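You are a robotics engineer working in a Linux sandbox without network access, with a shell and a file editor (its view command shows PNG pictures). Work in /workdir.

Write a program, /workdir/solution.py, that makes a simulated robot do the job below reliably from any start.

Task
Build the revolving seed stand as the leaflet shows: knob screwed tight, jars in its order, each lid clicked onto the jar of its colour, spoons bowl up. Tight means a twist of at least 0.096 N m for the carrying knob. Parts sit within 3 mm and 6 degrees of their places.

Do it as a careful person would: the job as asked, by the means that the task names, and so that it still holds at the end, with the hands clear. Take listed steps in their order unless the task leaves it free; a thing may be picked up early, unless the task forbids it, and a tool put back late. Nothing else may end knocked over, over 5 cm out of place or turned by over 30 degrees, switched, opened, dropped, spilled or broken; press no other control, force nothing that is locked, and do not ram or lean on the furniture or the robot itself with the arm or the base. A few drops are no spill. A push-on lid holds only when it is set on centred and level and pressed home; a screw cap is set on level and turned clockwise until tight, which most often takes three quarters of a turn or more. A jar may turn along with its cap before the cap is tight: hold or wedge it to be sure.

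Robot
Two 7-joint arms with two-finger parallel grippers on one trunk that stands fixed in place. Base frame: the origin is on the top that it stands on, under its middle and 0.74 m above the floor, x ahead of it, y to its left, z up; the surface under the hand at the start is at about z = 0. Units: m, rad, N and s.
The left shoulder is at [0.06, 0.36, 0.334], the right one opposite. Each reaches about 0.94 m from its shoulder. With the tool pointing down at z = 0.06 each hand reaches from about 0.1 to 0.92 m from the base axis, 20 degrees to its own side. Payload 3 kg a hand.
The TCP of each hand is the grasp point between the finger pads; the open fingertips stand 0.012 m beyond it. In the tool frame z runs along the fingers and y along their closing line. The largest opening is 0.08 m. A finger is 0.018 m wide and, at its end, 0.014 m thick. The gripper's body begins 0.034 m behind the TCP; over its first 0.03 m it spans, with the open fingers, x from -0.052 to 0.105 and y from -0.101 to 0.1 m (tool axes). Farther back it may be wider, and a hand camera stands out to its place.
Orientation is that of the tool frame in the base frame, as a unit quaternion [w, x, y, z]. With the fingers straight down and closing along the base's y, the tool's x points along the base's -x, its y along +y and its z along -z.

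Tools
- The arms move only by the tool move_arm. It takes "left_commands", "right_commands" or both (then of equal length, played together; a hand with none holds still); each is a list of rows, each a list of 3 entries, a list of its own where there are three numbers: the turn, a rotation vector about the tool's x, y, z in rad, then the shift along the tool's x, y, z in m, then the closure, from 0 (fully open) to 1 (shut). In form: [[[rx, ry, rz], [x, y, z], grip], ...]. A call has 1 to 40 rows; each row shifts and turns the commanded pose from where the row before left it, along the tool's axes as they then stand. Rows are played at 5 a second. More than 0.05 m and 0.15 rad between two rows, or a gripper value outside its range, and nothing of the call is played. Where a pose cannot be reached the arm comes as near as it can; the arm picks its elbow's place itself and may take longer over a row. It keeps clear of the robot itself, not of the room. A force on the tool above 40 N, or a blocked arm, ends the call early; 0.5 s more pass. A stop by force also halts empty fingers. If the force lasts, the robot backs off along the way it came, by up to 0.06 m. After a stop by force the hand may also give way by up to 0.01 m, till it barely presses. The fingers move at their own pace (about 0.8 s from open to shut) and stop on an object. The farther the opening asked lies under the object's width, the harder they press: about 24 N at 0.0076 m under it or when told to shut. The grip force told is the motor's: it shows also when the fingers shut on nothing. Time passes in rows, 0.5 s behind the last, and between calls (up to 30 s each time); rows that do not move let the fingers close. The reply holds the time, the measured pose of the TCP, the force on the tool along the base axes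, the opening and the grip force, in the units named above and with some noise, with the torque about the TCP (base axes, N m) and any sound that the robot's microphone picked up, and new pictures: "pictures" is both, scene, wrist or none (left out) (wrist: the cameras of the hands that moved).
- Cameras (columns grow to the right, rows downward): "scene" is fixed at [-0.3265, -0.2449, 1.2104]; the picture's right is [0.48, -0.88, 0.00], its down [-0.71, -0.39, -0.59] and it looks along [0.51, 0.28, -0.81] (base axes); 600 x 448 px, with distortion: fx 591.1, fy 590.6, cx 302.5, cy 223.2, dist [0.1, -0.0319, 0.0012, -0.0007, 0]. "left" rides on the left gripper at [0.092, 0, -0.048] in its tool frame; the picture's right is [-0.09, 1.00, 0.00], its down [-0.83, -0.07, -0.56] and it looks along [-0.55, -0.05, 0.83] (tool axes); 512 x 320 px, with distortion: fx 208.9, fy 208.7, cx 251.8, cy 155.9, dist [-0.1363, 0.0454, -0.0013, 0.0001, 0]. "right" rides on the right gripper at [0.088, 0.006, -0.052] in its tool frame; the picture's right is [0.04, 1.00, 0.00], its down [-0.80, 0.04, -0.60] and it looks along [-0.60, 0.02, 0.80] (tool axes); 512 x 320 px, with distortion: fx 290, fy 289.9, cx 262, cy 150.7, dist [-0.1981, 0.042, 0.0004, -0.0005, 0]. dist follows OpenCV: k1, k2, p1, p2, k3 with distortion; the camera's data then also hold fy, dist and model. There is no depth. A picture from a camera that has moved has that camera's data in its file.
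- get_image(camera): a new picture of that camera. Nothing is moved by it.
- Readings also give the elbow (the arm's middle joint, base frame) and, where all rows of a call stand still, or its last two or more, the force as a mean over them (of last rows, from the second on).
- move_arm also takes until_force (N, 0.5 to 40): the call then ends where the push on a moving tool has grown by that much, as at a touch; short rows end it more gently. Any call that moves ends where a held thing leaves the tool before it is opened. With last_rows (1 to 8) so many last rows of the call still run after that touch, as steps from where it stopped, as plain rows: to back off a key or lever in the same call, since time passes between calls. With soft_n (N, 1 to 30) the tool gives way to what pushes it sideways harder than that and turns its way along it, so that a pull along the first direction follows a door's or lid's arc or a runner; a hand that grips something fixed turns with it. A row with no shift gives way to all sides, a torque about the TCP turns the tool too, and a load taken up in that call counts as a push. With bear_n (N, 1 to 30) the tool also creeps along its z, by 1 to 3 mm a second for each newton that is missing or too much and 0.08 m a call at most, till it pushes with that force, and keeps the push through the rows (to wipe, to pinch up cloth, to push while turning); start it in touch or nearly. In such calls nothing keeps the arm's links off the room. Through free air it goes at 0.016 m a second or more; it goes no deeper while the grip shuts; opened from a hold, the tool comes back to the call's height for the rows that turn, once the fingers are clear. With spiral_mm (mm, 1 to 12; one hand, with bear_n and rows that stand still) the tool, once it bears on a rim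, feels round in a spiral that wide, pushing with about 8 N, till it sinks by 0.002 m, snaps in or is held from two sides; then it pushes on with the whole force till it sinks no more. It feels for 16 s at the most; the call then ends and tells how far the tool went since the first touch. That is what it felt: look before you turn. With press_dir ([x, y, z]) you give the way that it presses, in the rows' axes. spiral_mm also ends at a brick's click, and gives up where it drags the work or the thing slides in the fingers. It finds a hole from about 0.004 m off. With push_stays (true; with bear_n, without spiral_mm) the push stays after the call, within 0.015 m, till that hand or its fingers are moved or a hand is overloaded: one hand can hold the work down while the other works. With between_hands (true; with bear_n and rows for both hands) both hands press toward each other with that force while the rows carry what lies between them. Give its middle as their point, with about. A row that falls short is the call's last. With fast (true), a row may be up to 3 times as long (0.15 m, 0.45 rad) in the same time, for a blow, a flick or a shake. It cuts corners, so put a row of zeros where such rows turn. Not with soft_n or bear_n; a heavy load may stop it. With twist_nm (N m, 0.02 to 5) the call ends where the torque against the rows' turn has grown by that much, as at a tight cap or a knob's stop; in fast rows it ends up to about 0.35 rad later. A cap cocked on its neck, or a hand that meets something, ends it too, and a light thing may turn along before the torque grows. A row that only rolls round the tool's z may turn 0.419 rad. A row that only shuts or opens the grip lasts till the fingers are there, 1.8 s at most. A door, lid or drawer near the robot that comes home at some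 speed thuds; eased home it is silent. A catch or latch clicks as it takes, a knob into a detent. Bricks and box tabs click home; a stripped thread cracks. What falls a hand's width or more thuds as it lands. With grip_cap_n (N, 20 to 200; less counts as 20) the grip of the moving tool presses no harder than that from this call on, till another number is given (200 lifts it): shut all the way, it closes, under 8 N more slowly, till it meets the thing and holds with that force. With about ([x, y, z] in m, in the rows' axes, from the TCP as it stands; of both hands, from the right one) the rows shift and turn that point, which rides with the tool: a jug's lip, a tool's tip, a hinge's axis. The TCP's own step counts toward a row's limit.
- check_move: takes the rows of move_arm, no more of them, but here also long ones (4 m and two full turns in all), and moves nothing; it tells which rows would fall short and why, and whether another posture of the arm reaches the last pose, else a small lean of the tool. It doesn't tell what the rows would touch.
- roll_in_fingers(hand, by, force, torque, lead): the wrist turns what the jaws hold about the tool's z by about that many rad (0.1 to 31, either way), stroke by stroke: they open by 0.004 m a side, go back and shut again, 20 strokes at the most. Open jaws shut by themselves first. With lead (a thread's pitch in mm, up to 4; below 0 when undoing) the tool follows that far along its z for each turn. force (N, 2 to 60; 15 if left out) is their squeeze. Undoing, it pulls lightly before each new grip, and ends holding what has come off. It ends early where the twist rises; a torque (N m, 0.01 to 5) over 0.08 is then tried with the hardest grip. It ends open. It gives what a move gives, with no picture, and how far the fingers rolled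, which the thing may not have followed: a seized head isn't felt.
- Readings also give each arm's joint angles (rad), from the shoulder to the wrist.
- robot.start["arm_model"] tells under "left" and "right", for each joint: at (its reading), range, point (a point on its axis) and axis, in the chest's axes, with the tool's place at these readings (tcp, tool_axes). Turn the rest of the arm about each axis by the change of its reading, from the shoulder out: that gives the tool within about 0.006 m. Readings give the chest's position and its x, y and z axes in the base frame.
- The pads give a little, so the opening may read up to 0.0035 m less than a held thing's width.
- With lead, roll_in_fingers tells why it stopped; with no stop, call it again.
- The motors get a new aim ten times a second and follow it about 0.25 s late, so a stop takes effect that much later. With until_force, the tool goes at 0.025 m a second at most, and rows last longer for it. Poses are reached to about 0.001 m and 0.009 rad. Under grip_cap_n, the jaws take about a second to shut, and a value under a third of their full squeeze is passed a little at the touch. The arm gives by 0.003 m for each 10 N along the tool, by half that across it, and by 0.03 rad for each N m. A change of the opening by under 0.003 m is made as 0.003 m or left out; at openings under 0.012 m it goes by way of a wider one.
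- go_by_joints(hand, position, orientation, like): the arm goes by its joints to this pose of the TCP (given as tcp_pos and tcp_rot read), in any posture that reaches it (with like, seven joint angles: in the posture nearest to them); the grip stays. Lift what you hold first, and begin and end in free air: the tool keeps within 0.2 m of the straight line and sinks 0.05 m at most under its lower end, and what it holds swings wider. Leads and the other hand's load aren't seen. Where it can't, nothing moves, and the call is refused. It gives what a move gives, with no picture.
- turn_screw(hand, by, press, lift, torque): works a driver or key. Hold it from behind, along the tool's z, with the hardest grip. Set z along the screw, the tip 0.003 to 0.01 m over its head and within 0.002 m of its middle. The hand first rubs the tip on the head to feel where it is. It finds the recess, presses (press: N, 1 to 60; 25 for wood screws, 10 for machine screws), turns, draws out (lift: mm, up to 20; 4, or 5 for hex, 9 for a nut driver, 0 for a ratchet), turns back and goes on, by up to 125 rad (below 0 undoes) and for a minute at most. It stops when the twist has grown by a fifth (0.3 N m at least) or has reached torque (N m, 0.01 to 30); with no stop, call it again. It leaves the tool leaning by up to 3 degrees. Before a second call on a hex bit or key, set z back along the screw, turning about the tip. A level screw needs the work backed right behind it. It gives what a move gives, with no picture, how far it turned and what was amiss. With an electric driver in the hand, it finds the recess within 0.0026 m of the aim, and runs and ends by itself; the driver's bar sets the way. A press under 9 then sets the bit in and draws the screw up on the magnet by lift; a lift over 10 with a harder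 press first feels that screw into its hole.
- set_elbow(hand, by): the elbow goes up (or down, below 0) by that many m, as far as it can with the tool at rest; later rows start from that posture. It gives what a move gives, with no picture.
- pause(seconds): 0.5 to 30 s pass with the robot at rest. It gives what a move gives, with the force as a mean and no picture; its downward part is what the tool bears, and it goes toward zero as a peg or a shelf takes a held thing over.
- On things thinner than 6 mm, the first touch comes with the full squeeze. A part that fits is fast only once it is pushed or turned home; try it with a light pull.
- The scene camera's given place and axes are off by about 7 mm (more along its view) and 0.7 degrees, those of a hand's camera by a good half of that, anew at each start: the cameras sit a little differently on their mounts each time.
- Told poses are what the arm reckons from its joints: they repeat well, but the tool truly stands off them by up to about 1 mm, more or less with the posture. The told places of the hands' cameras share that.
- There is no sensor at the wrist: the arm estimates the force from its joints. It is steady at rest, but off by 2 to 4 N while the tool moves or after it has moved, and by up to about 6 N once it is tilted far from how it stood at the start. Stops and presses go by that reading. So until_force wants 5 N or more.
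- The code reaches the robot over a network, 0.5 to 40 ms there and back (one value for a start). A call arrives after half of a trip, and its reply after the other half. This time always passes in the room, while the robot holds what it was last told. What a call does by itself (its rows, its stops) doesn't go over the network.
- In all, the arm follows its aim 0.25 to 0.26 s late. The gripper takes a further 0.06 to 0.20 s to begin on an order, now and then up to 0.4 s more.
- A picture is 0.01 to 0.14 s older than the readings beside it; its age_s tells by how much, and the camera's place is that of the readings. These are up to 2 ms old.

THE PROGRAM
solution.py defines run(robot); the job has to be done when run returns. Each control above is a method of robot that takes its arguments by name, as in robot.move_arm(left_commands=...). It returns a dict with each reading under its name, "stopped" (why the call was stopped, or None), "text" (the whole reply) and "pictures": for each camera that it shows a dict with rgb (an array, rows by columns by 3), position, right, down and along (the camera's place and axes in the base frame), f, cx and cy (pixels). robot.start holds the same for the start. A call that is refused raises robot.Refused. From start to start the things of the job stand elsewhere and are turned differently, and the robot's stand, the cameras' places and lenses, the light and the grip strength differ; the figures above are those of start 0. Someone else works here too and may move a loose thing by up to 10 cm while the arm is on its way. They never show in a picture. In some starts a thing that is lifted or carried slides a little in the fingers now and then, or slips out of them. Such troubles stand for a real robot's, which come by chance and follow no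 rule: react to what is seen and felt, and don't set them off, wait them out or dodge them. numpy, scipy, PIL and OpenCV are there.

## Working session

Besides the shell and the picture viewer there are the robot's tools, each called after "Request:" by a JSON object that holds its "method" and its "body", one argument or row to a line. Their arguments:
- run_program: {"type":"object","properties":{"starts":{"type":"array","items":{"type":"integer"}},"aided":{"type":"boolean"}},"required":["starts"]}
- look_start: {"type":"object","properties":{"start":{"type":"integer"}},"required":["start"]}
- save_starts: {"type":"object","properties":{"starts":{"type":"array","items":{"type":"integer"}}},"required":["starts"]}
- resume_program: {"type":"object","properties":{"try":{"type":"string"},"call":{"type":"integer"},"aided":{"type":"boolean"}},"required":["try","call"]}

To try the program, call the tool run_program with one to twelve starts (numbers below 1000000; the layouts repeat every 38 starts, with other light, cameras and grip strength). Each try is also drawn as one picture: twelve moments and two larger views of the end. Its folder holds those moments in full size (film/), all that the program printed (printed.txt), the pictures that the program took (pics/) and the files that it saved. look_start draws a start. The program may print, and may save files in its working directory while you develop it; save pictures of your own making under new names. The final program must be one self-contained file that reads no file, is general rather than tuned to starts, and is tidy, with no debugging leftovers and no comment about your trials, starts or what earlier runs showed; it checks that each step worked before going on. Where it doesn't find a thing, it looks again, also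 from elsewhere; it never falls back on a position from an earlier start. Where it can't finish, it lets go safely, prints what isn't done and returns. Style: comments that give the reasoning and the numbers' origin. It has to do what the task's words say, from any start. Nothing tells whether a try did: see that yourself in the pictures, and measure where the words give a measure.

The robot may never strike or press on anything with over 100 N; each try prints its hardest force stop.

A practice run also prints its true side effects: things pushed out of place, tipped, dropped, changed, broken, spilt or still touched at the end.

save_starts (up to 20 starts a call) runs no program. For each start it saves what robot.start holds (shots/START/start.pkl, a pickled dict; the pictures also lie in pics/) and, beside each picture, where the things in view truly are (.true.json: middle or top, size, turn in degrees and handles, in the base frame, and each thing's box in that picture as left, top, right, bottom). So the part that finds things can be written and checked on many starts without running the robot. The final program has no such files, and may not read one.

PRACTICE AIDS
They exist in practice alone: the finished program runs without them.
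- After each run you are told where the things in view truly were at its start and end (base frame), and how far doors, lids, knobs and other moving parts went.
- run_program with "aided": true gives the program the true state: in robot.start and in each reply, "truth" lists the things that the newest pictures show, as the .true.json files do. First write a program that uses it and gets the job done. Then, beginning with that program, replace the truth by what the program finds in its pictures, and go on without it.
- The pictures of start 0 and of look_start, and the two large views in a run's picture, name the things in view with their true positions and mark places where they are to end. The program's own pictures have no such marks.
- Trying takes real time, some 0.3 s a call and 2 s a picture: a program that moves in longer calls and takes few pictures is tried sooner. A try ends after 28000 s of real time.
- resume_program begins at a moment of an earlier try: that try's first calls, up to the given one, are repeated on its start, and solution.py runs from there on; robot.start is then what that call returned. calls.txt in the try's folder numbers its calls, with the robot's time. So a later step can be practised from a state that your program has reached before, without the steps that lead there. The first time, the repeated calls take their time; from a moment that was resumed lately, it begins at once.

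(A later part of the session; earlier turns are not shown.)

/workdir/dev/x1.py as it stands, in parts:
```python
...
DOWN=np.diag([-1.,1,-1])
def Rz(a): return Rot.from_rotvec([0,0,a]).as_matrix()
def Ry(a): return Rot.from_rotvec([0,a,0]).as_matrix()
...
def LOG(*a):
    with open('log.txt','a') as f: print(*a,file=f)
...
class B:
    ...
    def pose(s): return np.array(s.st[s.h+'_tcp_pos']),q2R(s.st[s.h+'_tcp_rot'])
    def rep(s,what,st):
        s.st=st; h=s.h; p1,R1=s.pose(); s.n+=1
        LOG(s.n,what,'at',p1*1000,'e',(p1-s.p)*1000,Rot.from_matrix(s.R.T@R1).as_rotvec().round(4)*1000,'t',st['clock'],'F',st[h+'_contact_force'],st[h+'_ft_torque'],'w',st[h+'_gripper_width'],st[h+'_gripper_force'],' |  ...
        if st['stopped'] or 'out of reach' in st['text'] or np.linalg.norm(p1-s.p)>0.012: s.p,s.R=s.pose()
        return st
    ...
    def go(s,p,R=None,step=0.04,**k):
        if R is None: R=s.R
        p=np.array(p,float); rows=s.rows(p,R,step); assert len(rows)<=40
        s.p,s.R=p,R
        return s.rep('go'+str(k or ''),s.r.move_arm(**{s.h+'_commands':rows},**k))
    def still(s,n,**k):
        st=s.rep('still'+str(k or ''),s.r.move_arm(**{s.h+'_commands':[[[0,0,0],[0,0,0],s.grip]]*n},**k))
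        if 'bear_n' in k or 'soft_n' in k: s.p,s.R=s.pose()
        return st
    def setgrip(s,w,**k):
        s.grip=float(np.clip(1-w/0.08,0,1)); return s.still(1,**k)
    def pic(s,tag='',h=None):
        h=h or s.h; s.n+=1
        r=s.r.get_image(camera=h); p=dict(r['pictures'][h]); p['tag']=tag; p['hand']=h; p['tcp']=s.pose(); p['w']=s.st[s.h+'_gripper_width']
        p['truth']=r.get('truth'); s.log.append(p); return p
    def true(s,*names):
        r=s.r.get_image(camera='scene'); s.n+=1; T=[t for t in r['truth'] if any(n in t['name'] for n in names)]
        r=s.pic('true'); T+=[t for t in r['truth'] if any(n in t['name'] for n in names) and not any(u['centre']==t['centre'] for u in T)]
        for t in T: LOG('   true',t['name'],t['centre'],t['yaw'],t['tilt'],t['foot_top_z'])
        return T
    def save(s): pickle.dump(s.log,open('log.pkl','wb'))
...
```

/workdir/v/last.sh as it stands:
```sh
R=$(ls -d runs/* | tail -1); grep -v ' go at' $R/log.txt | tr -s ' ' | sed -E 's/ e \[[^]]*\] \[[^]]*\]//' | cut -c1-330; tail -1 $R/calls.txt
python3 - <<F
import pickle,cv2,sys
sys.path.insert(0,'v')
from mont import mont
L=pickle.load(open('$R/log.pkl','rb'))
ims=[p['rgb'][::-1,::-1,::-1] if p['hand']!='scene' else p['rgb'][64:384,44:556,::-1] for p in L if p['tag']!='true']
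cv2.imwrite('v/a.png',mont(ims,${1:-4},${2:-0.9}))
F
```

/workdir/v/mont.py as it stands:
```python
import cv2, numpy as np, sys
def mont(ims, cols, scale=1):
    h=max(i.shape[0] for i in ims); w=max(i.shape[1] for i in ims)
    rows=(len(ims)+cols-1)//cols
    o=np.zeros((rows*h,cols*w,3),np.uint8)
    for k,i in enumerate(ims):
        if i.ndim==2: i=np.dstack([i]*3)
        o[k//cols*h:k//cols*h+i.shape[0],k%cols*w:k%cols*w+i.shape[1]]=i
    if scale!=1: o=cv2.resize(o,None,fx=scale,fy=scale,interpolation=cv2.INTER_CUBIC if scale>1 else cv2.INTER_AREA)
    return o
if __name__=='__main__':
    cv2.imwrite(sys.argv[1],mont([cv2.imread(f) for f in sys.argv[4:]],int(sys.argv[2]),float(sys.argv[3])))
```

View /workdir/v/a.png

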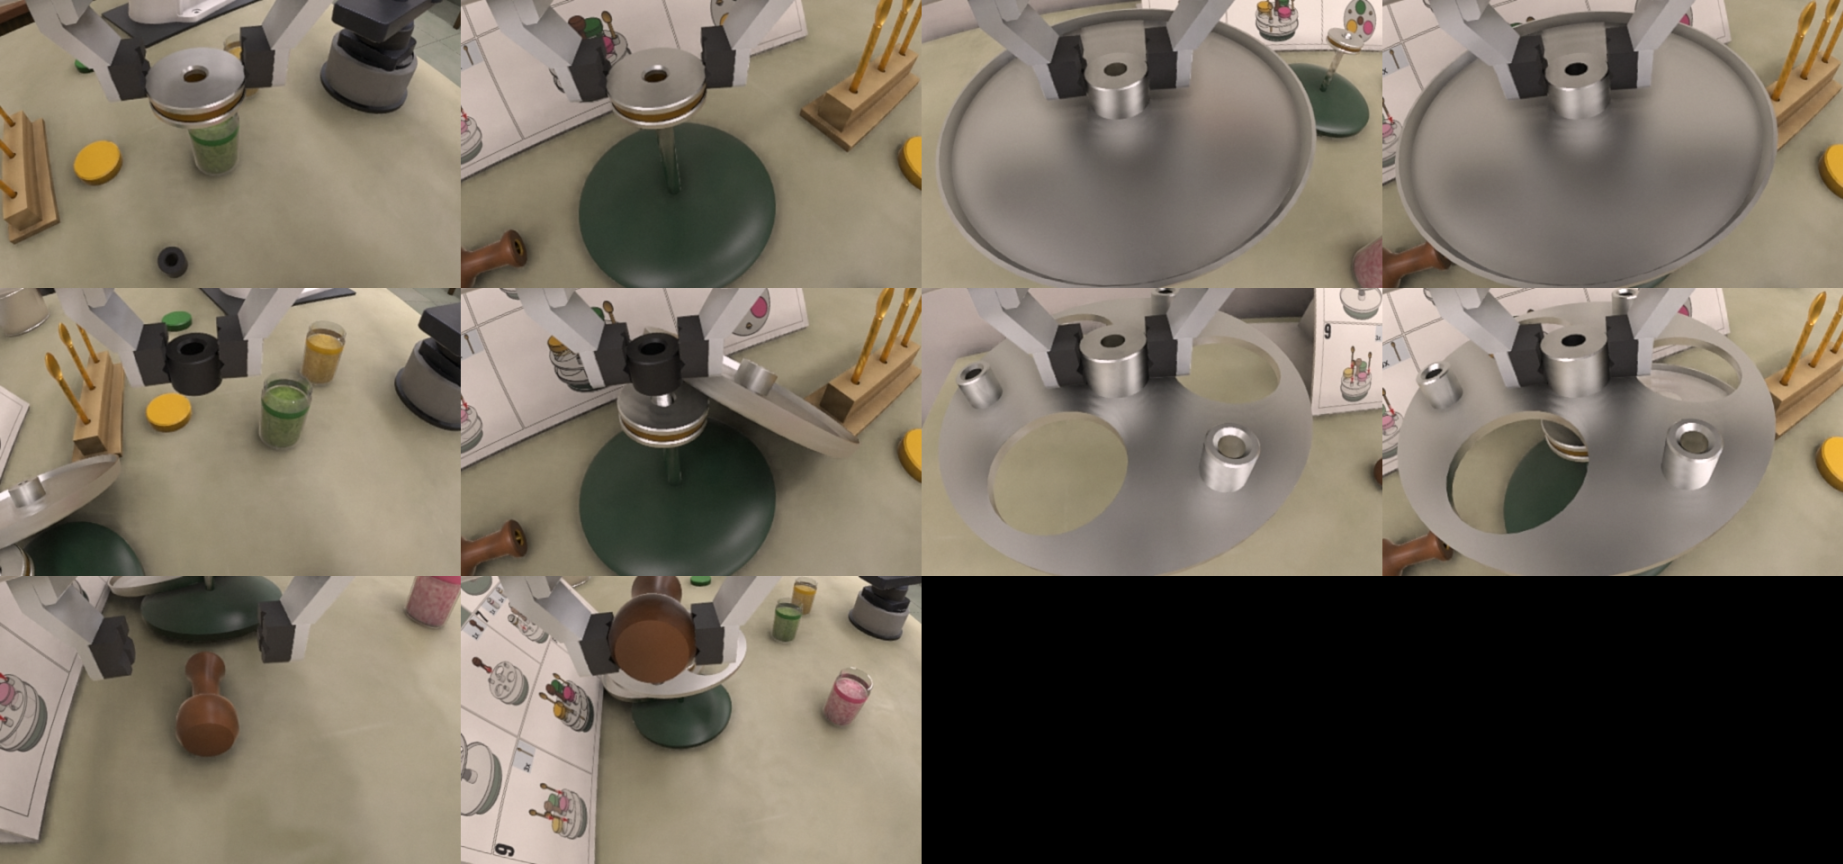

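```bash
cd /workdir; sed -n 10,16p runs/007_start15/calls.txt; sed -n 8,14p runs/007_start15/log.txt | tr -s ' '|cut -c1-150
cat dev/x1.py > solution.py; cat >> solution.py <<'E'
def run(robot):
  b=B(robot)
  try:
    b.R=Rz(-0.7)@DOWN
    b.go([.4263,.0437,.1],step=.002)
    for z in (96,93,91,89,88,87,86,85,84,82,80,76,70,64,58):
        st=b.go([b.p[0],b.p[1],z/1000],step=.001,until_force=30)
    b.pic('on'); b.true('bear'); b.setgrip(.05); b.true('bear'); b.go(b.p+[0,0,.07]); b.pic('on'); b.true('bear')
  finally: b.save()
E
```

```text
10 19.1 s move_arm
11 20.2 s move_arm
12 20.9 s move_arm
13 20.9 s get_image
14 23.0 s move_arm
15 27.9 s move_arm
16 29.0 s move_arm
7 go at [251.7 22.4 150.1] e [ 0.2 -0.1 0.1] [ 2.7 -0.9 -0. ] t 16.4 F [-2.5, -2.0, -1.4] [0.16, -0.35, -0.06] w 0.0359 34.9 
9 go at [426.9 43.4 149.4] e [ 1.4 -1.22 -0.6 ] [-7.5 2.7 6.8] t 19.1 F [-1.2, -2.3, 0.9] [0.07, -0.22, -0.02] w 0.0359 35.5 
10 go at [426.7 43.4 102.5] e [ 1.2 -1.22 -0.2 ] [-6.3 0.2 8.6] t 20.2 F [-0.9, -2.0, -0.4] [0.16, -0.11, 0.15] w 0.0359 34.6 
11 go at [425.2 44. 102.3] e [ 0.3 -1.23 -0.4 ] [-6.3 0.2 8.6] t 20.9 F [-1.9, -2.4, -1.1] [0.27, -0.2, 0.1] w 0.0359 34.6 
13 go{'until_force': 12} at [426.3 43.2 87.7] e [ 1.4 -2.03 32.5 ] [-6.3 0.2 6.8] t 23.0 F [-0.7, 0.3, 0.2] [-0.24, -0.41, 0.08] w 0.0355 34.7 stopped
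14 still{'bear_n': 6, 'spiral_mm': 4} at [426.4 43.7 87.4] e [ 0.1 0.5 -0.3] [11.5 2.1 10.8] t 27.9 F [-2.2, 0.1, 0.6] [0.01, -0.33, 0.08] w 0.0355 34
15 still at [426.4 43.7 87.3] e [ 0. 0. -0.1] [0. 0. 0.] t 29.0 F [-2.3, 0.1, -0.1] [0.02, -0.37, 0.07] w 0.0496 0.1 
```

Request:
{"method": "resume_program", "body": {
  "try": "007_start15",
  "call": 12,
  "aided": true
}}

```text
start 15: the program ran to its end; ended at 43 s after 26 calls; force stops 0; side effects: none; picture: runs/008_start15/film.png
truly, at the start (base frame, m): iron stand foot middle [0.424, 0.045, 0.04], turned -124.0 degrees; thrust bearing middle [0.251, 0.024, 0.0], turned 23.0 degrees; turning dish middle [0.362, 0.294, 0.004], turned -107.0 degrees; spacer sleeve middle [0.295, 0.024, 0.002], turned -169.0 degrees; jar plate middle [0.544, 0.406, 0.005], turned 166.0 degrees; green seed jar middle [0.208, -0.033, 0.026], turned 116.0 degrees; yellow seed jar middle [0.12, -0.092, 0.026], turned -107.0 degrees; pink seed jar middle [0.248, 0.139, 0.026], turned 109.0 degrees; seed spoon middle [0.379, -0.101, 0.054], turned -100.0 degrees; seed spoon middle [0.371, -0.15, 0.054], turned -100.0 degrees; seed spoon middle [0.362, -0.199, 0.054], turned -100.0 degrees; carrying knob middle [0.474, 0.166, 0.009], turned -109.0 degrees; green jar lid middle [0.237, -0.291, 0.001], turned 54.0 degrees; yellow jar lid middle [0.3, -0.103, 0.001], turned -45.0 degrees; pink jar lid middle [0.145, 0.264, 0.001], turned -43.0 degrees; steel canister lid middle [0.506, -0.496, 0.095], turned -160.0 degrees
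truly, at the end (base frame, m): iron stand foot middle [0.424, 0.045, 0.04], turned -124.0 degrees; thrust bearing middle [0.425, 0.045, 0.056], turned 104.0 degrees; turning dish middle [0.362, 0.294, 0.004], turned -107.0 degrees; spacer sleeve middle [0.295, 0.024, 0.002], turned -169.0 degrees; jar plate middle [0.544, 0.406, 0.005], turned 166.0 degrees; green seed jar middle [0.208, -0.033, 0.026], turned 116.0 degrees; yellow seed jar middle [0.12, -0.092, 0.026], turned -107.0 degrees; pink seed jar middle [0.248, 0.139, 0.026], turned 109.0 degrees; seed spoon middle [0.379, -0.101, 0.054], turned -100.0 degrees; seed spoon middle [0.371, -0.15, 0.054], turned -100.0 degrees; seed spoon middle [0.362, -0.199, 0.054], turned -100.0 degrees; carrying knob middle [0.474, 0.166, 0.009], turned -109.0 degrees; green jar lid middle [0.237, -0.291, 0.001], turned 54.0 degrees; yellow jar lid middle [0.3, -0.103, 0.001], turned -45.0 degrees; pink jar lid middle [0.145, 0.264, 0.001], turned -43.0 degrees; leaflet middle [0.61, -0.024, 0.127], turned -105.0 degrees
```

```bash
cd /workdir; bash v/last.sh
```

```text
2 go{'until_force': 30} at [426.2 43.7 96.2] t 23.4 F [-1.6, -0.4, 1.0] [-0.04, -0.23, 0.13] w 0.0359 34.8 
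3 go{'until_force': 30} at [426.1 43.4 93.5] t 24.7 F [-1.9, 0.5, 0.8] [-0.15, -0.21, 0.11] w 0.0359 35.5 
4 go{'until_force': 30} at [426.1 43.4 90.8] t 25.8 F [-2.1, -0.3, 1.3] [-0.07, -0.23, 0.11] w 0.0359 35.1 
5 go{'until_force': 30} at [426.1 43.5 90.1] t 26.9 F [-2.6, -0.7, 5.7] [0.09, -0.16, 0.18] w 0.0359 34.9 
6 go{'until_force': 30} at [426.1 43.5 90.1] t 27.8 F [-3.3, 0.0, 8.0] [0.09, -0.12, 0.18] w 0.0359 34.5 
7 go{'until_force': 30} at [426.4 43.3 89.7] t 28.7 F [-2.4, 0.5, 8.7] [-0.01, -0.07, 0.17] w 0.0355 35.5 
8 go{'until_force': 30} at [426.5 43.2 89.6] t 29.6 F [-2.9, 0.9, 9.5] [0.01, -0.06, 0.18] w 0.0355 35.5 
9 go{'until_force': 30} at [426.8 43.3 88.6] t 30.4 F [-2.7, 1.0, 9.8] [0.05, -0.04, 0.15] w 0.0355 34.9 
10 go{'until_force': 30} at [426.9 43.3 87.8] t 31.3 F [-3.3, 1.6, 11.3] [0.04, -0.02, 0.17] w 0.0355 34.8 
11 go{'until_force': 30} at [426.9 43.2 87.7] t 32.4 F [-5.5, 3.2, 17.8] [0.08, 0.01, 0.2] w 0.0355 35.1 
12 go{'until_force': 30} at [426.9 43.1 86.9] t 33.5 F [-5.8, 3.6, 19.2] [0.11, 0.05, 0.17] w 0.0355 34.8 
13 go{'until_force': 30} at [427. 43.2 85.6] t 35.0 F [-7.7, 5.5, 24.7] [0.1, 0.1, 0.13] w 0.0355 35.2 
14 go{'until_force': 30} at [426.9 43.3 80.5] t 36.7 F [-9.7, 7.0, 29.4] [0.12, 0.0, 0.18] w 0.0355 35.1 
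15 go{'until_force': 30} at [427.1 43.2 73.6] t 38.7 F [-5.8, 4.5, 23.8] [-0.08, -0.13, 0.21] w 0.0355 35.2 
16 go{'until_force': 30} at [427.1 43.1 67.6] t 40.4 F [-6.0, 3.4, 23.1] [0.07, -0.08, 0.16] w 0.0355 35.0 
 true thrust bearing [0.425, 0.045, 0.056] 104.0 1 [0.051, 0.062]
20 still at [426.9 43.3 67.5] t 42.2 F [-1.5, -0.3, 0.9] [-0.03, -0.14, 0.15] w 0.0503 0.1 
 true thrust bearing [0.425, 0.045, 0.056] 104.0 0 [0.051, 0.061]
 true thrust bearing [0.425, 0.045, 0.056] 104.0 0 [0.051, 0.061]
38 43.2 s get_image
```

```bash
cd /workdir; cat dev/x1.py > solution.py; cat >> solution.py <<'E'
def run(robot):
  b=B(robot)
  try:
    b.R=Rz(-0.7)@DOWN
    b.go([.4263,.0437,.1],step=.002); b.go([.4263,.0437,.092],step=.001)
    b.setgrip(.05); b.still(5); b.pic('on'); t=b.true('bear')
    if t[0]['centre'][2]>0.07:
        b.go([.4263,.0437,.086],step=.001); b.setgrip(0)
        b.go(b.p-[0,0,.002])
        for i in range(14):
            b.go(b.p,Rz(0.1)@b.R); b.still(1)
    b.setgrip(.05); b.go(b.p+[0,0,.03]); b.pic('on'); b.true('bear')
    for y in (-.7,-1.5,-2.3):
        R=Rz(y)@DOWN@Ry(-.3); b.go(np.array([.4263,.0437,.12])-R[:,0]*.025,R); b.go(np.array([.4263,.0437,.085])-R[:,0]*.025,R,step=.005,until_force=8); b.pic('spindle'); b.go(b.p+[0,0,.04])
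  finally: b.save()
E
```

```text
(no output)
```

Request:
{"method": "resume_program", "body": {
  "try": "007_start15",
  "call": 12,
  "aided": true
}}

```text
start 15: the program ran to its end; ended at 68 s after 55 calls; force stops 0; side effects: none; picture: runs/009_start15/film.png
truly, at the start (base frame, m): iron stand foot middle [0.424, 0.045, 0.04], turned -124.0 degrees; thrust bearing middle [0.251, 0.024, 0.0], turned 23.0 degrees; turning dish middle [0.362, 0.294, 0.004], turned -107.0 degrees; spacer sleeve middle [0.295, 0.024, 0.002], turned -169.0 degrees; jar plate middle [0.544, 0.406, 0.005], turned 166.0 degrees; green seed jar middle [0.208, -0.033, 0.026], turned 116.0 degrees; yellow seed jar middle [0.12, -0.092, 0.026], turned -107.0 degrees; pink seed jar middle [0.248, 0.139, 0.026], turned 109.0 degrees; seed spoon middle [0.379, -0.101, 0.054], turned -100.0 degrees; seed spoon middle [0.371, -0.15, 0.054], turned -100.0 degrees; seed spoon middle [0.362, -0.199, 0.054], turned -100.0 degrees; carrying knob middle [0.474, 0.166, 0.009], turned -109.0 degrees; green jar lid middle [0.237, -0.291, 0.001], turned 54.0 degrees; yellow jar lid middle [0.3, -0.103, 0.001], turned -45.0 degrees; pink jar lid middle [0.145, 0.264, 0.001], turned -43.0 degrees; steel canister lid middle [0.506, -0.496, 0.095], turned -160.0 degrees
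truly, at the end (base frame, m): iron stand foot middle [0.424, 0.045, 0.04], turned -124.0 degrees; thrust bearing middle [0.425, 0.044, 0.076], turned -175.0 degrees; turning dish middle [0.362, 0.294, 0.004], turned -107.0 degrees; spacer sleeve middle [0.295, 0.024, 0.002], turned -169.0 degrees; jar plate middle [0.544, 0.406, 0.005], turned 166.0 degrees; green seed jar middle [0.208, -0.033, 0.026], turned 116.0 degrees; yellow seed jar middle [0.12, -0.092, 0.026], turned -107.0 degrees; pink seed jar middle [0.248, 0.139, 0.026], turned 109.0 degrees; seed spoon middle [0.379, -0.101, 0.054], turned -100.0 degrees; seed spoon middle [0.371, -0.15, 0.054], turned -100.0 degrees; seed spoon middle [0.362, -0.199, 0.054], turned -100.0 degrees; carrying knob middle [0.474, 0.166, 0.009], turned -109.0 degrees; green jar lid middle [0.237, -0.291, 0.001], turned 54.0 degrees; yellow jar lid middle [0.3, -0.103, 0.001], turned -45.0 degrees; pink jar lid middle [0.145, 0.264, 0.001], turned -43.0 degrees; leaflet middle [0.61, -0.024, 0.127], turned -105.0 degrees
```

```bash
cd /workdir; bash v/last.sh 3 1.2
```

```text
3 still at [426.2 43.5 92.5] t 25.1 F [-0.7, -0.3, 1.1] [-0.02, -0.16, 0.11] w 0.05 0.1 
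4 still at [426.1 43.6 92.5] t 26.6 F [-0.5, -0.1, 1.2] [-0.04, -0.14, 0.12] w 0.05 0.0 
 true thrust bearing [0.425, 0.044, 0.078] 108.0 1 [0.073, 0.084]
9 still at [426.6 43.5 86.1] t 30.0 F [-2.4, -1.0, 0.7] [0.02, -0.3, 0.13] w 0.0363 34.3 
12 still at [427.4 43.3 85.8] t 32.1 F [-2.8, 2.1, 4.9] [-0.15, -0.32, 0.07] w 0.0355 34.5 
14 still at [427.2 43.3 85.5] t 33.6 F [-1.0, 0.9, 4.5] [0.15, -0.2, -0.01] w 0.0355 34.7 
16 still at [427.2 43.4 85.3] t 35.1 F [-0.8, -1.3, 3.9] [0.22, -0.03, -0.02] w 0.0355 35.3 
18 still at [427.1 43.7 85. ] t 36.5 F [2.0, 1.8, 1.5] [-0.1, -0.18, -0.04] w 0.0355 34.8 
20 still at [426.9 44. 84.8] t 38.0 F [2.3, 0.9, 5.2] [-0.07, -0.12, 0.05] w 0.0355 35.2 
22 still at [427.1 44.2 84.6] t 39.4 F [-0.9, 1.6, 3.5] [-0.07, -0.29, 0.1] w 0.0355 35.2 
24 still at [427.3 44.3 84.7] t 40.8 F [0.6, 0.7, 3.2] [0.02, -0.22, 0.04] w 0.0355 35.2 
26 still at [427.4 44.3 84.5] t 42.3 F [2.7, 4.7, 3.4] [-0.07, -0.07, 0.12] w 0.0355 34.6 
28 still at [427.3 44.5 84.4] t 43.8 F [0.8, 1.9, 0.3] [0.06, -0.28, -0.11] w 0.0355 35.0 
30 still at [427.2 44.6 84.4] t 45.2 F [1.2, 4.0, 2.7] [0.03, -0.19, -0.03] w 0.0355 34.7 
32 still at [427.1 44.9 84.2] t 46.8 F [1.6, 2.5, 0.7] [0.04, -0.27, 0.01] w 0.0355 35.7 
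34 still at [427.1 45.1 84.1] t 48.3 F [2.0, 2.7, 0.7] [-0.01, -0.2, 0.1] w 0.0355 35.1 
36 still at [427. 45.2 84.1] t 49.8 F [2.2, 3.9, 1.6] [-0.01, -0.16, -0.02] w 0.0355 35.6 
38 still at [427.1 45.3 84. ] t 51.2 F [0.0, 5.4, 2.7] [0.21, -0.27, 0.11] w 0.0355 35.2 
39 still at [427. 45.4 84. ] t 52.5 F [-2.1, -0.6, 0.9] [0.16, -0.25, 0.14] w 0.0496 0.1 
 true thrust bearing [0.425, 0.044, 0.076] -175.0 1 [0.071, 0.082]
45 go{'until_force': 8} at [444.5 28.3 91.9] t 58.1 F [-1.3, -1.6, 0.0] [0.11, -0.2, 0.19] w 0.0496 0.1 
49 go{'until_force': 8} at [427.9 19.8 91.6] t 62.6 F [0.7, -2.1, -0.3] [0.19, 0.01, 0.15] w 0.0496 0.1 
53 go{'until_force': 8} at [409.9 25.9 91.2] t 67.0 F [-1.3, -0.4, 0.3] [-0.01, -0.2, 0.2] w 0.0496 0.0 
67 67.7 s move_arm
```

View /workdir/v/a.png

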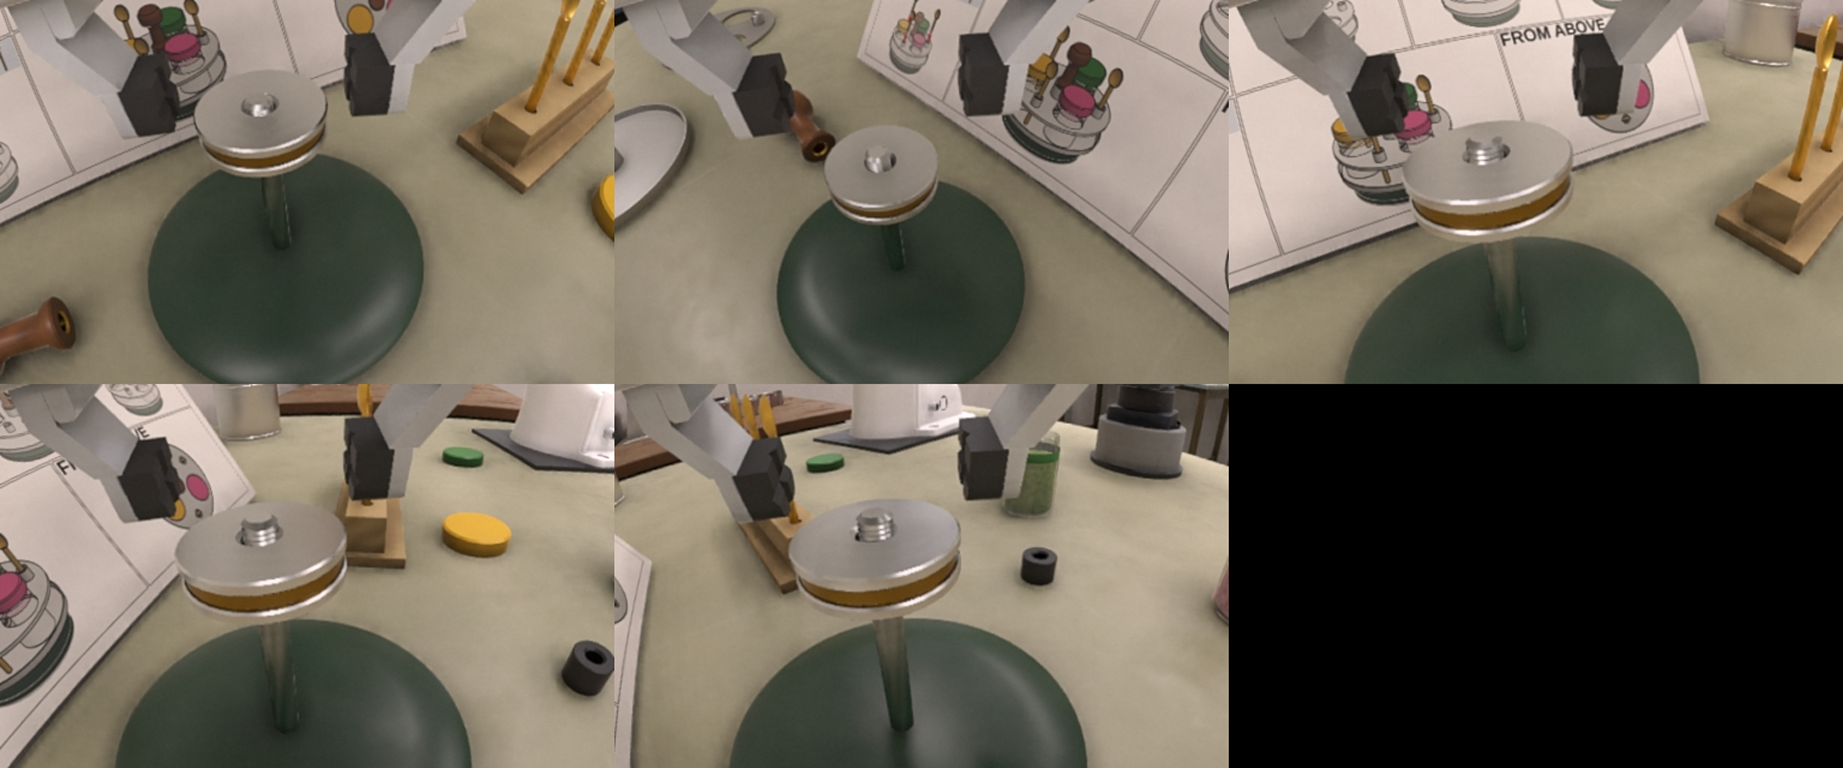

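```bash
cd /workdir
cat dev/x1.py > solution.py; cat >> solution.py <<'E'
def run(robot):
  b=B(robot)
  try:
    F=np.array([.4263,.044,0]); b.setgrip(.08); out=[]
    for yaw,xs in ((-.26,(0,-14,-18,-22,-26,-32,-42,-52,-58)),(-3.4,(14,18,22,26,32,45,70,85,100))):
        R=Rz(yaw)@DOWN; b.go(F+[0,0,.13],Rz(-1.8)@DOWN if yaw<-3 else R); b.go(F+[0,0,.13],R)
        for x in xs:
            p=F-R[:,0]*x/1000; b.go(p+[0,0,.06],step=.02); st=b.go(p+[0,0,.026],step=.002,until_force=6); out.append((x,round(86-b.pose()[0][2]*1000,1),bool(st['stopped']))); b.go(p+[0,0,.06])
    open('log.txt','w'); LOG(out)
    b.go(F+[0,0,.13]); b.go(b.p,Rz(-2.9)@DOWN@Ry(0.72)); R=b.R; LOG(R)
    b.setgrip(.014); tip=R@[-.009,0,.012]
    b.go(F-tip+[0,0,.10],step=.01); b.pic('push'); b.go(F-tip+[0,0,.05],step=.003,until_force=6); b.pic('push')
    for z in (55,50,45,40,35,30,25,20,16,13,11,10):
        b.go(F-tip+[0,0,z/1000],R,step=.002,until_force=38); LOG('  tip',(b.pose()[0]+tip)*1000)
    b.pic('push');b.pic('push','scene'); b.go(b.p+[0,0,.12],step=.01); b.true('bear')
  finally: b.save()
E
```

```text
(no output)
```

Request:
{"method": "resume_program", "body": {
  "try": "008_start15",
  "call": 38,
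  "aided": true
}}

```text
start 15: the program ran to its end; ended at 168 s after 83 calls; force stops 9, the hardest at 46 N; side effects: none; picture: runs/010_start15/film.png
truly, at the start (base frame, m): iron stand foot middle [0.424, 0.045, 0.04], turned -124.0 degrees; thrust bearing middle [0.251, 0.024, 0.0], turned 23.0 degrees; turning dish middle [0.362, 0.294, 0.004], turned -107.0 degrees; spacer sleeve middle [0.295, 0.024, 0.002], turned -169.0 degrees; jar plate middle [0.544, 0.406, 0.005], turned 166.0 degrees; green seed jar middle [0.208, -0.033, 0.026], turned 116.0 degrees; yellow seed jar middle [0.12, -0.092, 0.026], turned -107.0 degrees; pink seed jar middle [0.248, 0.139, 0.026], turned 109.0 degrees; seed spoon middle [0.379, -0.101, 0.054], turned -100.0 degrees; seed spoon middle [0.371, -0.15, 0.054], turned -100.0 degrees; seed spoon middle [0.362, -0.199, 0.054], turned -100.0 degrees; carrying knob middle [0.474, 0.166, 0.009], turned -109.0 degrees; green jar lid middle [0.237, -0.291, 0.001], turned 54.0 degrees; yellow jar lid middle [0.3, -0.103, 0.001], turned -45.0 degrees; pink jar lid middle [0.145, 0.264, 0.001], turned -43.0 degrees; steel canister lid middle [0.506, -0.496, 0.095], turned -160.0 degrees
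truly, at the end (base frame, m): iron stand foot middle [0.425, 0.045, 0.04], turned -124.0 degrees; thrust bearing middle [0.425, 0.045, 0.035], turned 100.0 degrees; turning dish middle [0.362, 0.294, 0.004], turned -107.0 degrees; spacer sleeve middle [0.295, 0.024, 0.002], turned -169.0 degrees; jar plate middle [0.544, 0.406, 0.005], turned 166.0 degrees; green seed jar middle [0.208, -0.033, 0.026], turned 116.0 degrees; yellow seed jar middle [0.12, -0.092, 0.026], turned -107.0 degrees; pink seed jar middle [0.248, 0.139, 0.026], turned 109.0 degrees; seed spoon middle [0.379, -0.101, 0.054], turned -100.0 degrees; seed spoon middle [0.371, -0.15, 0.054], turned -100.0 degrees; seed spoon middle [0.362, -0.199, 0.054], turned -100.0 degrees; carrying knob middle [0.474, 0.166, 0.009], turned -109.0 degrees; yellow jar lid middle [0.3, -0.103, 0.001], turned -45.0 degrees; pink jar lid middle [0.145, 0.264, 0.001], turned -43.0 degrees; leaflet middle [0.61, -0.024, 0.127], turned -105.0 degrees; spoon block middle [0.369, -0.149, 0.011], turned -100.0 degrees
```

```bash
cd /workdir; bash v/last.sh 4 0.9 | sed 's/np.float64//g'; head -1 $(ls -d runs/* | tail -1)/log.txt | sed 's/np.float64//g'
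```

```text
[(0, (34.7), True), (-14, (34.5), True), (-18, (34.9), True), (-22, (37.8), True), (-26, (59.1), True), (-32, (45.3), True), (-42, (45.3), True), (-52, (45.4), True), (-58, (60.1), False), (14, (34.7), True), (18, (34.8)
[[ 0.73 0.24 0.64]
 [ 0.18 -0.97 0.16]
 [ 0.66 0. -0.75]]
62 still at [425.9 43.5 129.2] t 138.6 F [-2.5, -0.7, -0.1] [0.04, -0.09, 0.08] w 0.0133 0.0 
65 go{'until_force': 6} at [425.3 43.5 76. ] t 143.0 F [-1.0, -1.8, -0.1] [0.04, 0.14, 0.15] w 0.0133 0.1 stopped in row 15 (left hand): the force on the tool changed by as much as was asked; the commanded pose now lies on the row's line, as far along as the tool go
67 go{'until_force': 38} at [425.4 43.4 75.7] t 144.3 F [-3.3, 2.2, 16.2] [0.1, 0.14, 0.14] w 0.0133 0.0 
 tip [426.51 43.67 60.74]
68 go{'until_force': 38} at [426.5 42.2 74.6] t 145.4 F [0.0, 1.4, 23.7] [0.05, -0.18, 0.0] w 0.0137 0.7 
 tip [427.61 42.47 59.64]
69 go{'until_force': 38} at [426.5 42. 71. ] t 146.6 F [-1.7, 2.2, 27.1] [0.12, -0.23, 0.01] w 0.0137 1.6 
 tip [427.61 42.27 56.04]
70 go{'until_force': 38} at [426.9 42. 67.8] t 147.7 F [-1.9, 3.4, 33.0] [0.14, -0.11, 0.05] w 0.0141 2.4 
 tip [428.01 42.27 52.84]
71 go{'until_force': 38} at [427.3 42.3 61.4] t 149.3 F [-3.0, -1.1, 1.9] [0.23, -0.19, 0.06] w 0.0137 0.1 stopped in row 6 (left hand): the force on the tool passed its limit at 43 N (the readings are from after the stop); the commanded pose is now the measured one
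 tip [428.41 42.57 46.44]
72 go{'until_force': 38} at [426.9 42.2 61.2] t 151.6 F [-3.7, 0.6, 1.1] [0.08, -0.23, 0.09] w 0.0137 0.1 stopped in row 9 (left hand): the force on the tool passed its limit at 42 N (the readings are from after the stop); the commanded pose is now the measured one
 tip [428.01 42.47 46.24]
73 go{'until_force': 38} at [426.9 42.1 59.9] t 153.8 F [-2.2, -0.2, -2.2] [0.07, -0.23, 0.12] w 0.0137 0.3 stopped in row 9 (left hand): the force on the tool passed its limit at 41 N (the readings are from after the stop); the commanded pose is now the measured one
 tip [428.01 42.37 44.94]
74 go{'until_force': 38} at [426.8 41.9 59.4] t 156.1 F [-3.2, 1.0, 1.6] [0.08, -0.01, 0.11] w 0.0137 1.4 stopped in row 9 (left hand): the force on the tool passed its limit at 40 N (the readings are from after the stop); the commanded pose is now the measured one
 tip [427.91 42.17 44.44]
75 go{'until_force': 38} at [426.4 41.9 59.4] t 158.2 F [-4.8, 2.8, 2.9] [-0.01, -0.12, 0.03] w 0.0141 1.9 stopped in row 9 (left hand): the force on the tool passed its limit at 46 N (the readings are from after the stop); the commanded pose is now the measured one
 tip [427.51 42.17 44.44]
76 go{'until_force': 38} at [427.1 41.8 55.2] t 160.7 F [-3.4, 1.6, 3.3] [0.07, -0.01, 0.09] w 0.0141 1.9 stopped in row 10 (left hand): the force on the tool passed its limit at 43 N (the readings are from after the stop); the commanded pose is now the measured one
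 tip [428.21 42.07 40.24]
77 go{'until_force': 38} at [426.2 41.7 55.2] t 162.7 F [-4.0, 2.1, 4.6] [0.05, 0.01, 0.08] w 0.0141 1.6 stopped in row 8 (left hand): the force on the tool passed its limit at 44 N (the readings are from after the stop); the commanded pose is now the measured one
 tip [427.31 41.97 40.24]
78 go{'until_force': 38} at [426.5 41.7 54.9] t 164.7 F [-4.6, 3.2, 4.9] [0.0, -0.11, -0.1] w 0.0141 1.7 stopped in row 8 (left hand): the force on the tool passed its limit at 42 N (the readings are from after the stop); the commanded pose is now the measured one
 tip [427.61 41.97 39.94]
 true thrust bearing [0.425, 0.045, 0.035] 100.0 7 [0.028, 0.043]
121 167.7 s get_image
[(0, (34.7), True), (-14, (34.5), True), (-18, (34.9), True), (-22, (37.8), True), (-26, (59.1), True), (-32, (45.3), True), (-42, (45.3), True), (-52, (45.4), True), (-58, (60.1), False), (14, (34.7), True), (18, (34.8), True), (22, (37.4), True), (26, (59.6), True), (32, (59.8), True), (45, (59.6), False), (70, (59.9), False), (85, (55.6), True), (100, (50.0), True)]
```

View /workdir/v/a.png

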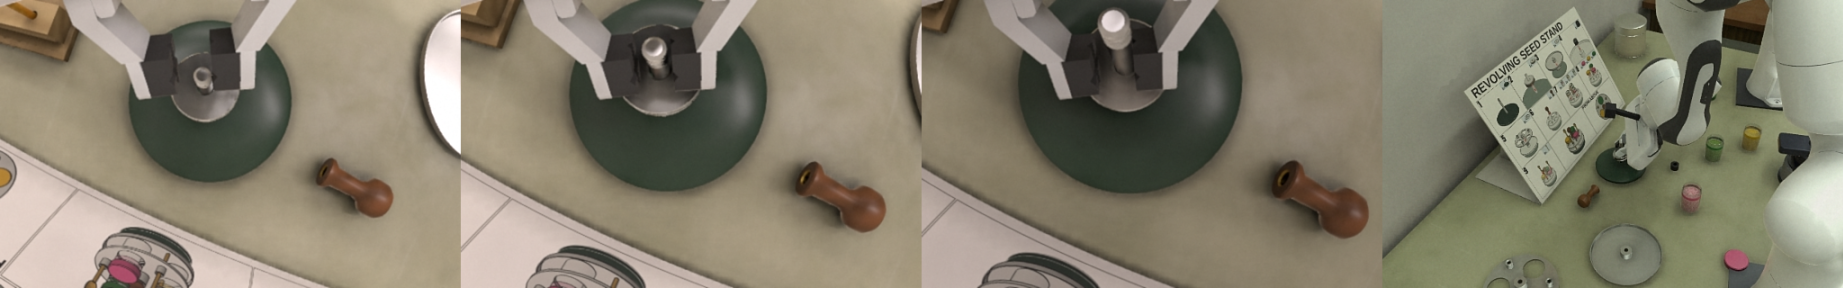

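```bash
cd /workdir
cat dev/x1.py > solution.py; cat >> solution.py <<'E'
def run(robot):
  b=B(robot)
  try:
    r=B(robot,'right'); r.go([0.35,-0.6,0.38])
    T={}; A=[]
    for t in robot.start['truth']: T[t['name']]=t; A.append(t)
    b.go([0.42,0.2,0.35],Rz(-.5)@DOWN)
    F=np.array(T['iron stand foot']['centre']); z0=T['iron stand foot']['foot_top_z'][0]; c=np.array(T['thrust bearing']['centre'])
    def clear(y):
        R=Rz(y)@DOWN; m=1
        for t in A:
            if 'bear' in t['name'] or 'leaf' in t['name']: continue
            d=R.T@(np.array(t['centre'])-c); rr=max(t['size'][:2])/2
            if 'jar' in t['name'] and 'seed' in t['name'] or 'foot' in t['name']: m=min(m,np.hypot(max(abs(d[0])-.03,0),max(abs(d[1])-.105,0))-min(rr,.022),np.hypot(d[0]+.04,d[1])-.02-min(rr,.022),np.hypot(d[0]-.09,d[1])-.02-min(rr,.022))
            m=min(m,np.hypot(max(abs(d[0])-.01,0),max(abs(d[1])-.04,0))-rr)
        return min(m,.015)
    be=np.arctan2(c[1]-.36,c[0]-.06); yaw=max(be+np.arange(-2,1.2,.1),key=lambda y:clear(y)-.001*abs(y-be)); R=Rz(yaw)@DOWN
    b.setgrip(.05); b.go([c[0],c[1],.15],R); c=np.array(b.true('bear')[0]['centre']); b.go([c[0],c[1],.15],R); b.go([c[0],c[1],.055],step=.02)
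    b.go([c[0],c[1],z0+.0145],step=.005,until_force=8); b.setgrip(0); b.go([c[0],c[1],.15],step=.03)
    RF=Rz(np.arctan2(F[1]-.36,F[0]-.06))@DOWN
    b.go([F[0],F[1],.15],RF); F=np.array(b.true('foot')[0]['centre']); b.go([F[0],F[1],.15],RF); b.go([F[0],F[1],z0+.111],step=.02)
    st=b.go([F[0],F[1],z0+.097],step=.002,until_force=6)
    if st['stopped']: b.still(5,bear_n=6,spiral_mm=5)
    for z in (90,85,80,75,70): b.go([b.p[0],b.p[1],z0+z/1000],step=.002,until_force=39)
    b.true('bear')
    for s in (1,-1):
        b.rep('twist',robot.move_arm(left_commands=[[[0,0,s*.14],[0,0,.0004],1]]*8))
    b.setgrip(.05); b.true('bear','foot')
  finally: b.save()
E
```

```text
(no output)
```

Request:
{"method": "run_program", "body": {
  "starts": [0,4,12],
  "aided": true
}}

```text
start 0: the program ran to its end; ended at 35 s after 29 calls; force stops 0; side effects: none; picture: runs/011_start0/film.png
truly, at the start (base frame, m): iron stand foot middle [0.393, 0.181, 0.045], turned -107.0 degrees; thrust bearing middle [0.27, 0.127, 0.005], turned -165.0 degrees; turning dish middle [0.359, 0.54, 0.009], turned -106.0 degrees; spacer sleeve middle [0.209, -0.026, 0.007], turned 53.0 degrees; jar plate middle [0.367, 0.347, 0.01], turned 16.0 degrees; green seed jar middle [0.289, 0.239, 0.031], turned -92.0 degrees; yellow seed jar middle [0.363, -0.169, 0.031], turned -23.0 degrees; pink seed jar middle [0.472, 0.119, 0.031], turned 154.0 degrees; seed spoon middle [0.429, 0.025, 0.059], turned -47.0 degrees; seed spoon middle [0.463, -0.012, 0.059], turned -47.0 degrees; seed spoon middle [0.497, -0.049, 0.059], turned -47.0 degrees; carrying knob middle [0.503, 0.304, 0.014], turned -61.0 degrees; green jar lid middle [0.194, 0.07, 0.006], turned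 35.0 degrees; yellow jar lid middle [0.193, 0.157, 0.006], turned -147.0 degrees; pink jar lid middle [0.184, -0.126, 0.006], turned 170.0 degrees; steel canister lid middle [0.642, -0.391, 0.1], turned 166.0 degrees
truly, at the end (base frame, m): iron stand foot middle [0.393, 0.181, 0.045], turned -107.0 degrees; thrust bearing middle [0.394, 0.181, 0.059], turned -64.0 degrees; turning dish middle [0.359, 0.54, 0.009], turned -106.0 degrees; spacer sleeve middle [0.209, -0.026, 0.007], turned 53.0 degrees; jar plate middle [0.367, 0.347, 0.01], turned 16.0 degrees; green seed jar middle [0.289, 0.239, 0.031], turned -92.0 degrees; yellow seed jar middle [0.363, -0.169, 0.031], turned -23.0 degrees; pink seed jar middle [0.472, 0.119, 0.031], turned 154.0 degrees; seed spoon middle [0.429, 0.025, 0.059], turned -47.0 degrees; seed spoon middle [0.463, -0.012, 0.059], turned -47.0 degrees; seed spoon middle [0.497, -0.049, 0.059], turned -47.0 degrees; carrying knob middle [0.503, 0.304, 0.014], turned -61.0 degrees; green jar lid middle [0.194, 0.07, 0.006], turned 35.0 degrees; yellow jar lid middle [0.193, 0.157, 0.006], turned -147.0 degrees; pink jar lid middle [0.184, -0.126, 0.006], turned 170.0 degrees; spoon block middle [0.461, -0.013, 0.016], turned -47.0 degrees

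start 4: the program ran to its end; ended at 46 s after 30 calls; force stops 0; side effects: none; picture: runs/011_start4/film.png
truly, at the start (base frame, m): iron stand foot middle [0.272, 0.111, 0.04], turned -68.0 degrees; thrust bearing middle [0.118, 0.112, 0.0], turned -27.0 degrees; turning dish middle [0.234, 0.519, 0.004], turned -56.0 degrees; spacer sleeve middle [0.373, 0.414, 0.002], turned -4.0 degrees; jar plate middle [0.283, 0.325, 0.005], turned 111.0 degrees; green seed jar middle [0.061, -0.093, 0.026], turned 74.0 degrees; yellow seed jar middle [0.317, -0.073, 0.026], turned 38.0 degrees; seed spoon middle [0.432, -0.002, 0.054], turned -79.0 degrees; seed spoon middle [0.441, -0.051, 0.054], turned -79.0 degrees; seed spoon middle [0.438, -0.11, 0.054], turned -72.0 degrees; carrying knob middle [0.388, 0.066, 0.009], turned 150.0 degrees; green jar lid middle [0.198, -0.076, 0.001], turned 38.0 degrees; yellow jar lid middle [0.273, -0.164, 0.001], turned 148.0 degrees; pink jar lid middle [0.327, -0.008, 0.001], turned 137.0 degrees; leaflet middle [0.586, 0.157, 0.127], turned -87.0 degrees; steel canister lid middle [0.658, -0.329, 0.095], turned 152.0 degrees
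truly, at the end (base frame, m): iron stand foot middle [0.271, 0.112, 0.04], turned -68.0 degrees; thrust bearing middle [0.271, 0.112, 0.053], turned 0.0 degrees; turning dish middle [0.234, 0.519, 0.004], turned -56.0 degrees; jar plate middle [0.283, 0.325, 0.005], turned 111.0 degrees; yellow seed jar middle [0.317, -0.073, 0.026], turned 38.0 degrees; pink seed jar middle [0.414, -0.207, 0.026], turned 97.0 degrees; seed spoon middle [0.432, -0.002, 0.054], turned -79.0 degrees; seed spoon middle [0.441, -0.051, 0.054], turned -79.0 degrees; seed spoon middle [0.438, -0.11, 0.054], turned -72.0 degrees; carrying knob middle [0.388, 0.066, 0.009], turned 150.0 degrees; green jar lid middle [0.198, -0.076, 0.001], turned 38.0 degrees; yellow jar lid middle [0.273, -0.164, 0.001], turned 148.0 degrees; pink jar lid middle [0.327, -0.008, 0.001], turned 137.0 degrees; spoon block middle [0.439, -0.051, 0.011], turned -79.0 degrees; leaflet middle [0.586, 0.157, 0.127], turned -87.0 degrees

start 12: the program ran to its end; ended at 57 s after 30 calls; force stops 6, the hardest at 47 N; side effects: none; picture: runs/011_start12/film.png
truly, at the start (base frame, m): iron stand foot middle [0.383, 0.08, 0.036], turned -1.0 degrees; thrust bearing middle [0.118, 0.093, -0.004], turned -175.0 degrees; turning dish middle [0.233, 0.42, 0.0], turned -86.0 degrees; spacer sleeve middle [0.508, 0.195, -0.002], turned -51.0 degrees; jar plate middle [0.407, 0.293, 0.001], turned -94.0 degrees; green seed jar middle [0.245, 0.09, 0.022], turned -66.0 degrees; yellow seed jar middle [0.153, -0.23, 0.022], turned -3.0 degrees; pink seed jar middle [0.489, 0.121, 0.022], turned 129.0 degrees; seed spoon middle [0.425, -0.102, 0.05], turned -99.0 degrees; seed spoon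 middle [0.413, -0.152, 0.05], turned -142.0 degrees; seed spoon middle [0.408, -0.201, 0.05], turned -99.0 degrees; carrying knob middle [0.452, 0.415, 0.005], turned 27.0 degrees; green jar lid middle [0.171, 0.204, -0.003], turned 11.0 degrees; yellow jar lid middle [0.327, -0.115, -0.003], turned 8.0 degrees; pink jar lid middle [0.122, -0.048, -0.003], turned -128.0 degrees; steel canister lid middle [0.589, -0.444, 0.091], turned 176.0 degrees
truly, at the end (base frame, m): iron stand foot middle [0.383, 0.08, 0.036], turned -1.0 degrees; thrust bearing middle [0.074, 0.177, -0.004], turned -170.0 degrees; spacer sleeve middle [0.508, 0.195, -0.002], turned -51.0 degrees; jar plate middle [0.407, 0.293, 0.001], turned -94.0 degrees; green seed jar middle [0.245, 0.09, 0.022], turned -66.0 degrees; yellow seed jar middle [0.153, -0.23, 0.022], turned -3.0 degrees; pink seed jar middle [0.489, 0.121, 0.022], turned 129.0 degrees; seed spoon middle [0.425, -0.102, 0.05], turned -99.0 degrees; seed spoon middle [0.413, -0.152, 0.05], turned -142.0 degrees; seed spoon middle [0.408, -0.201, 0.05], turned -99.0 degrees; carrying knob middle [0.452, 0.415, 0.005], turned 27.0 degrees; green jar lid middle [0.171, 0.204, -0.003], turned 11.0 degrees; yellow jar lid middle [0.327, -0.115, -0.003], turned 8.0 degrees; pink jar lid middle [0.122, -0.048, -0.003], turned -128.0 degrees; spoon block middle [0.415, -0.15, 0.007], turned -100.0 degrees; leaflet middle [0.646, 0.016, 0.123], turned -100.0 degrees
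```

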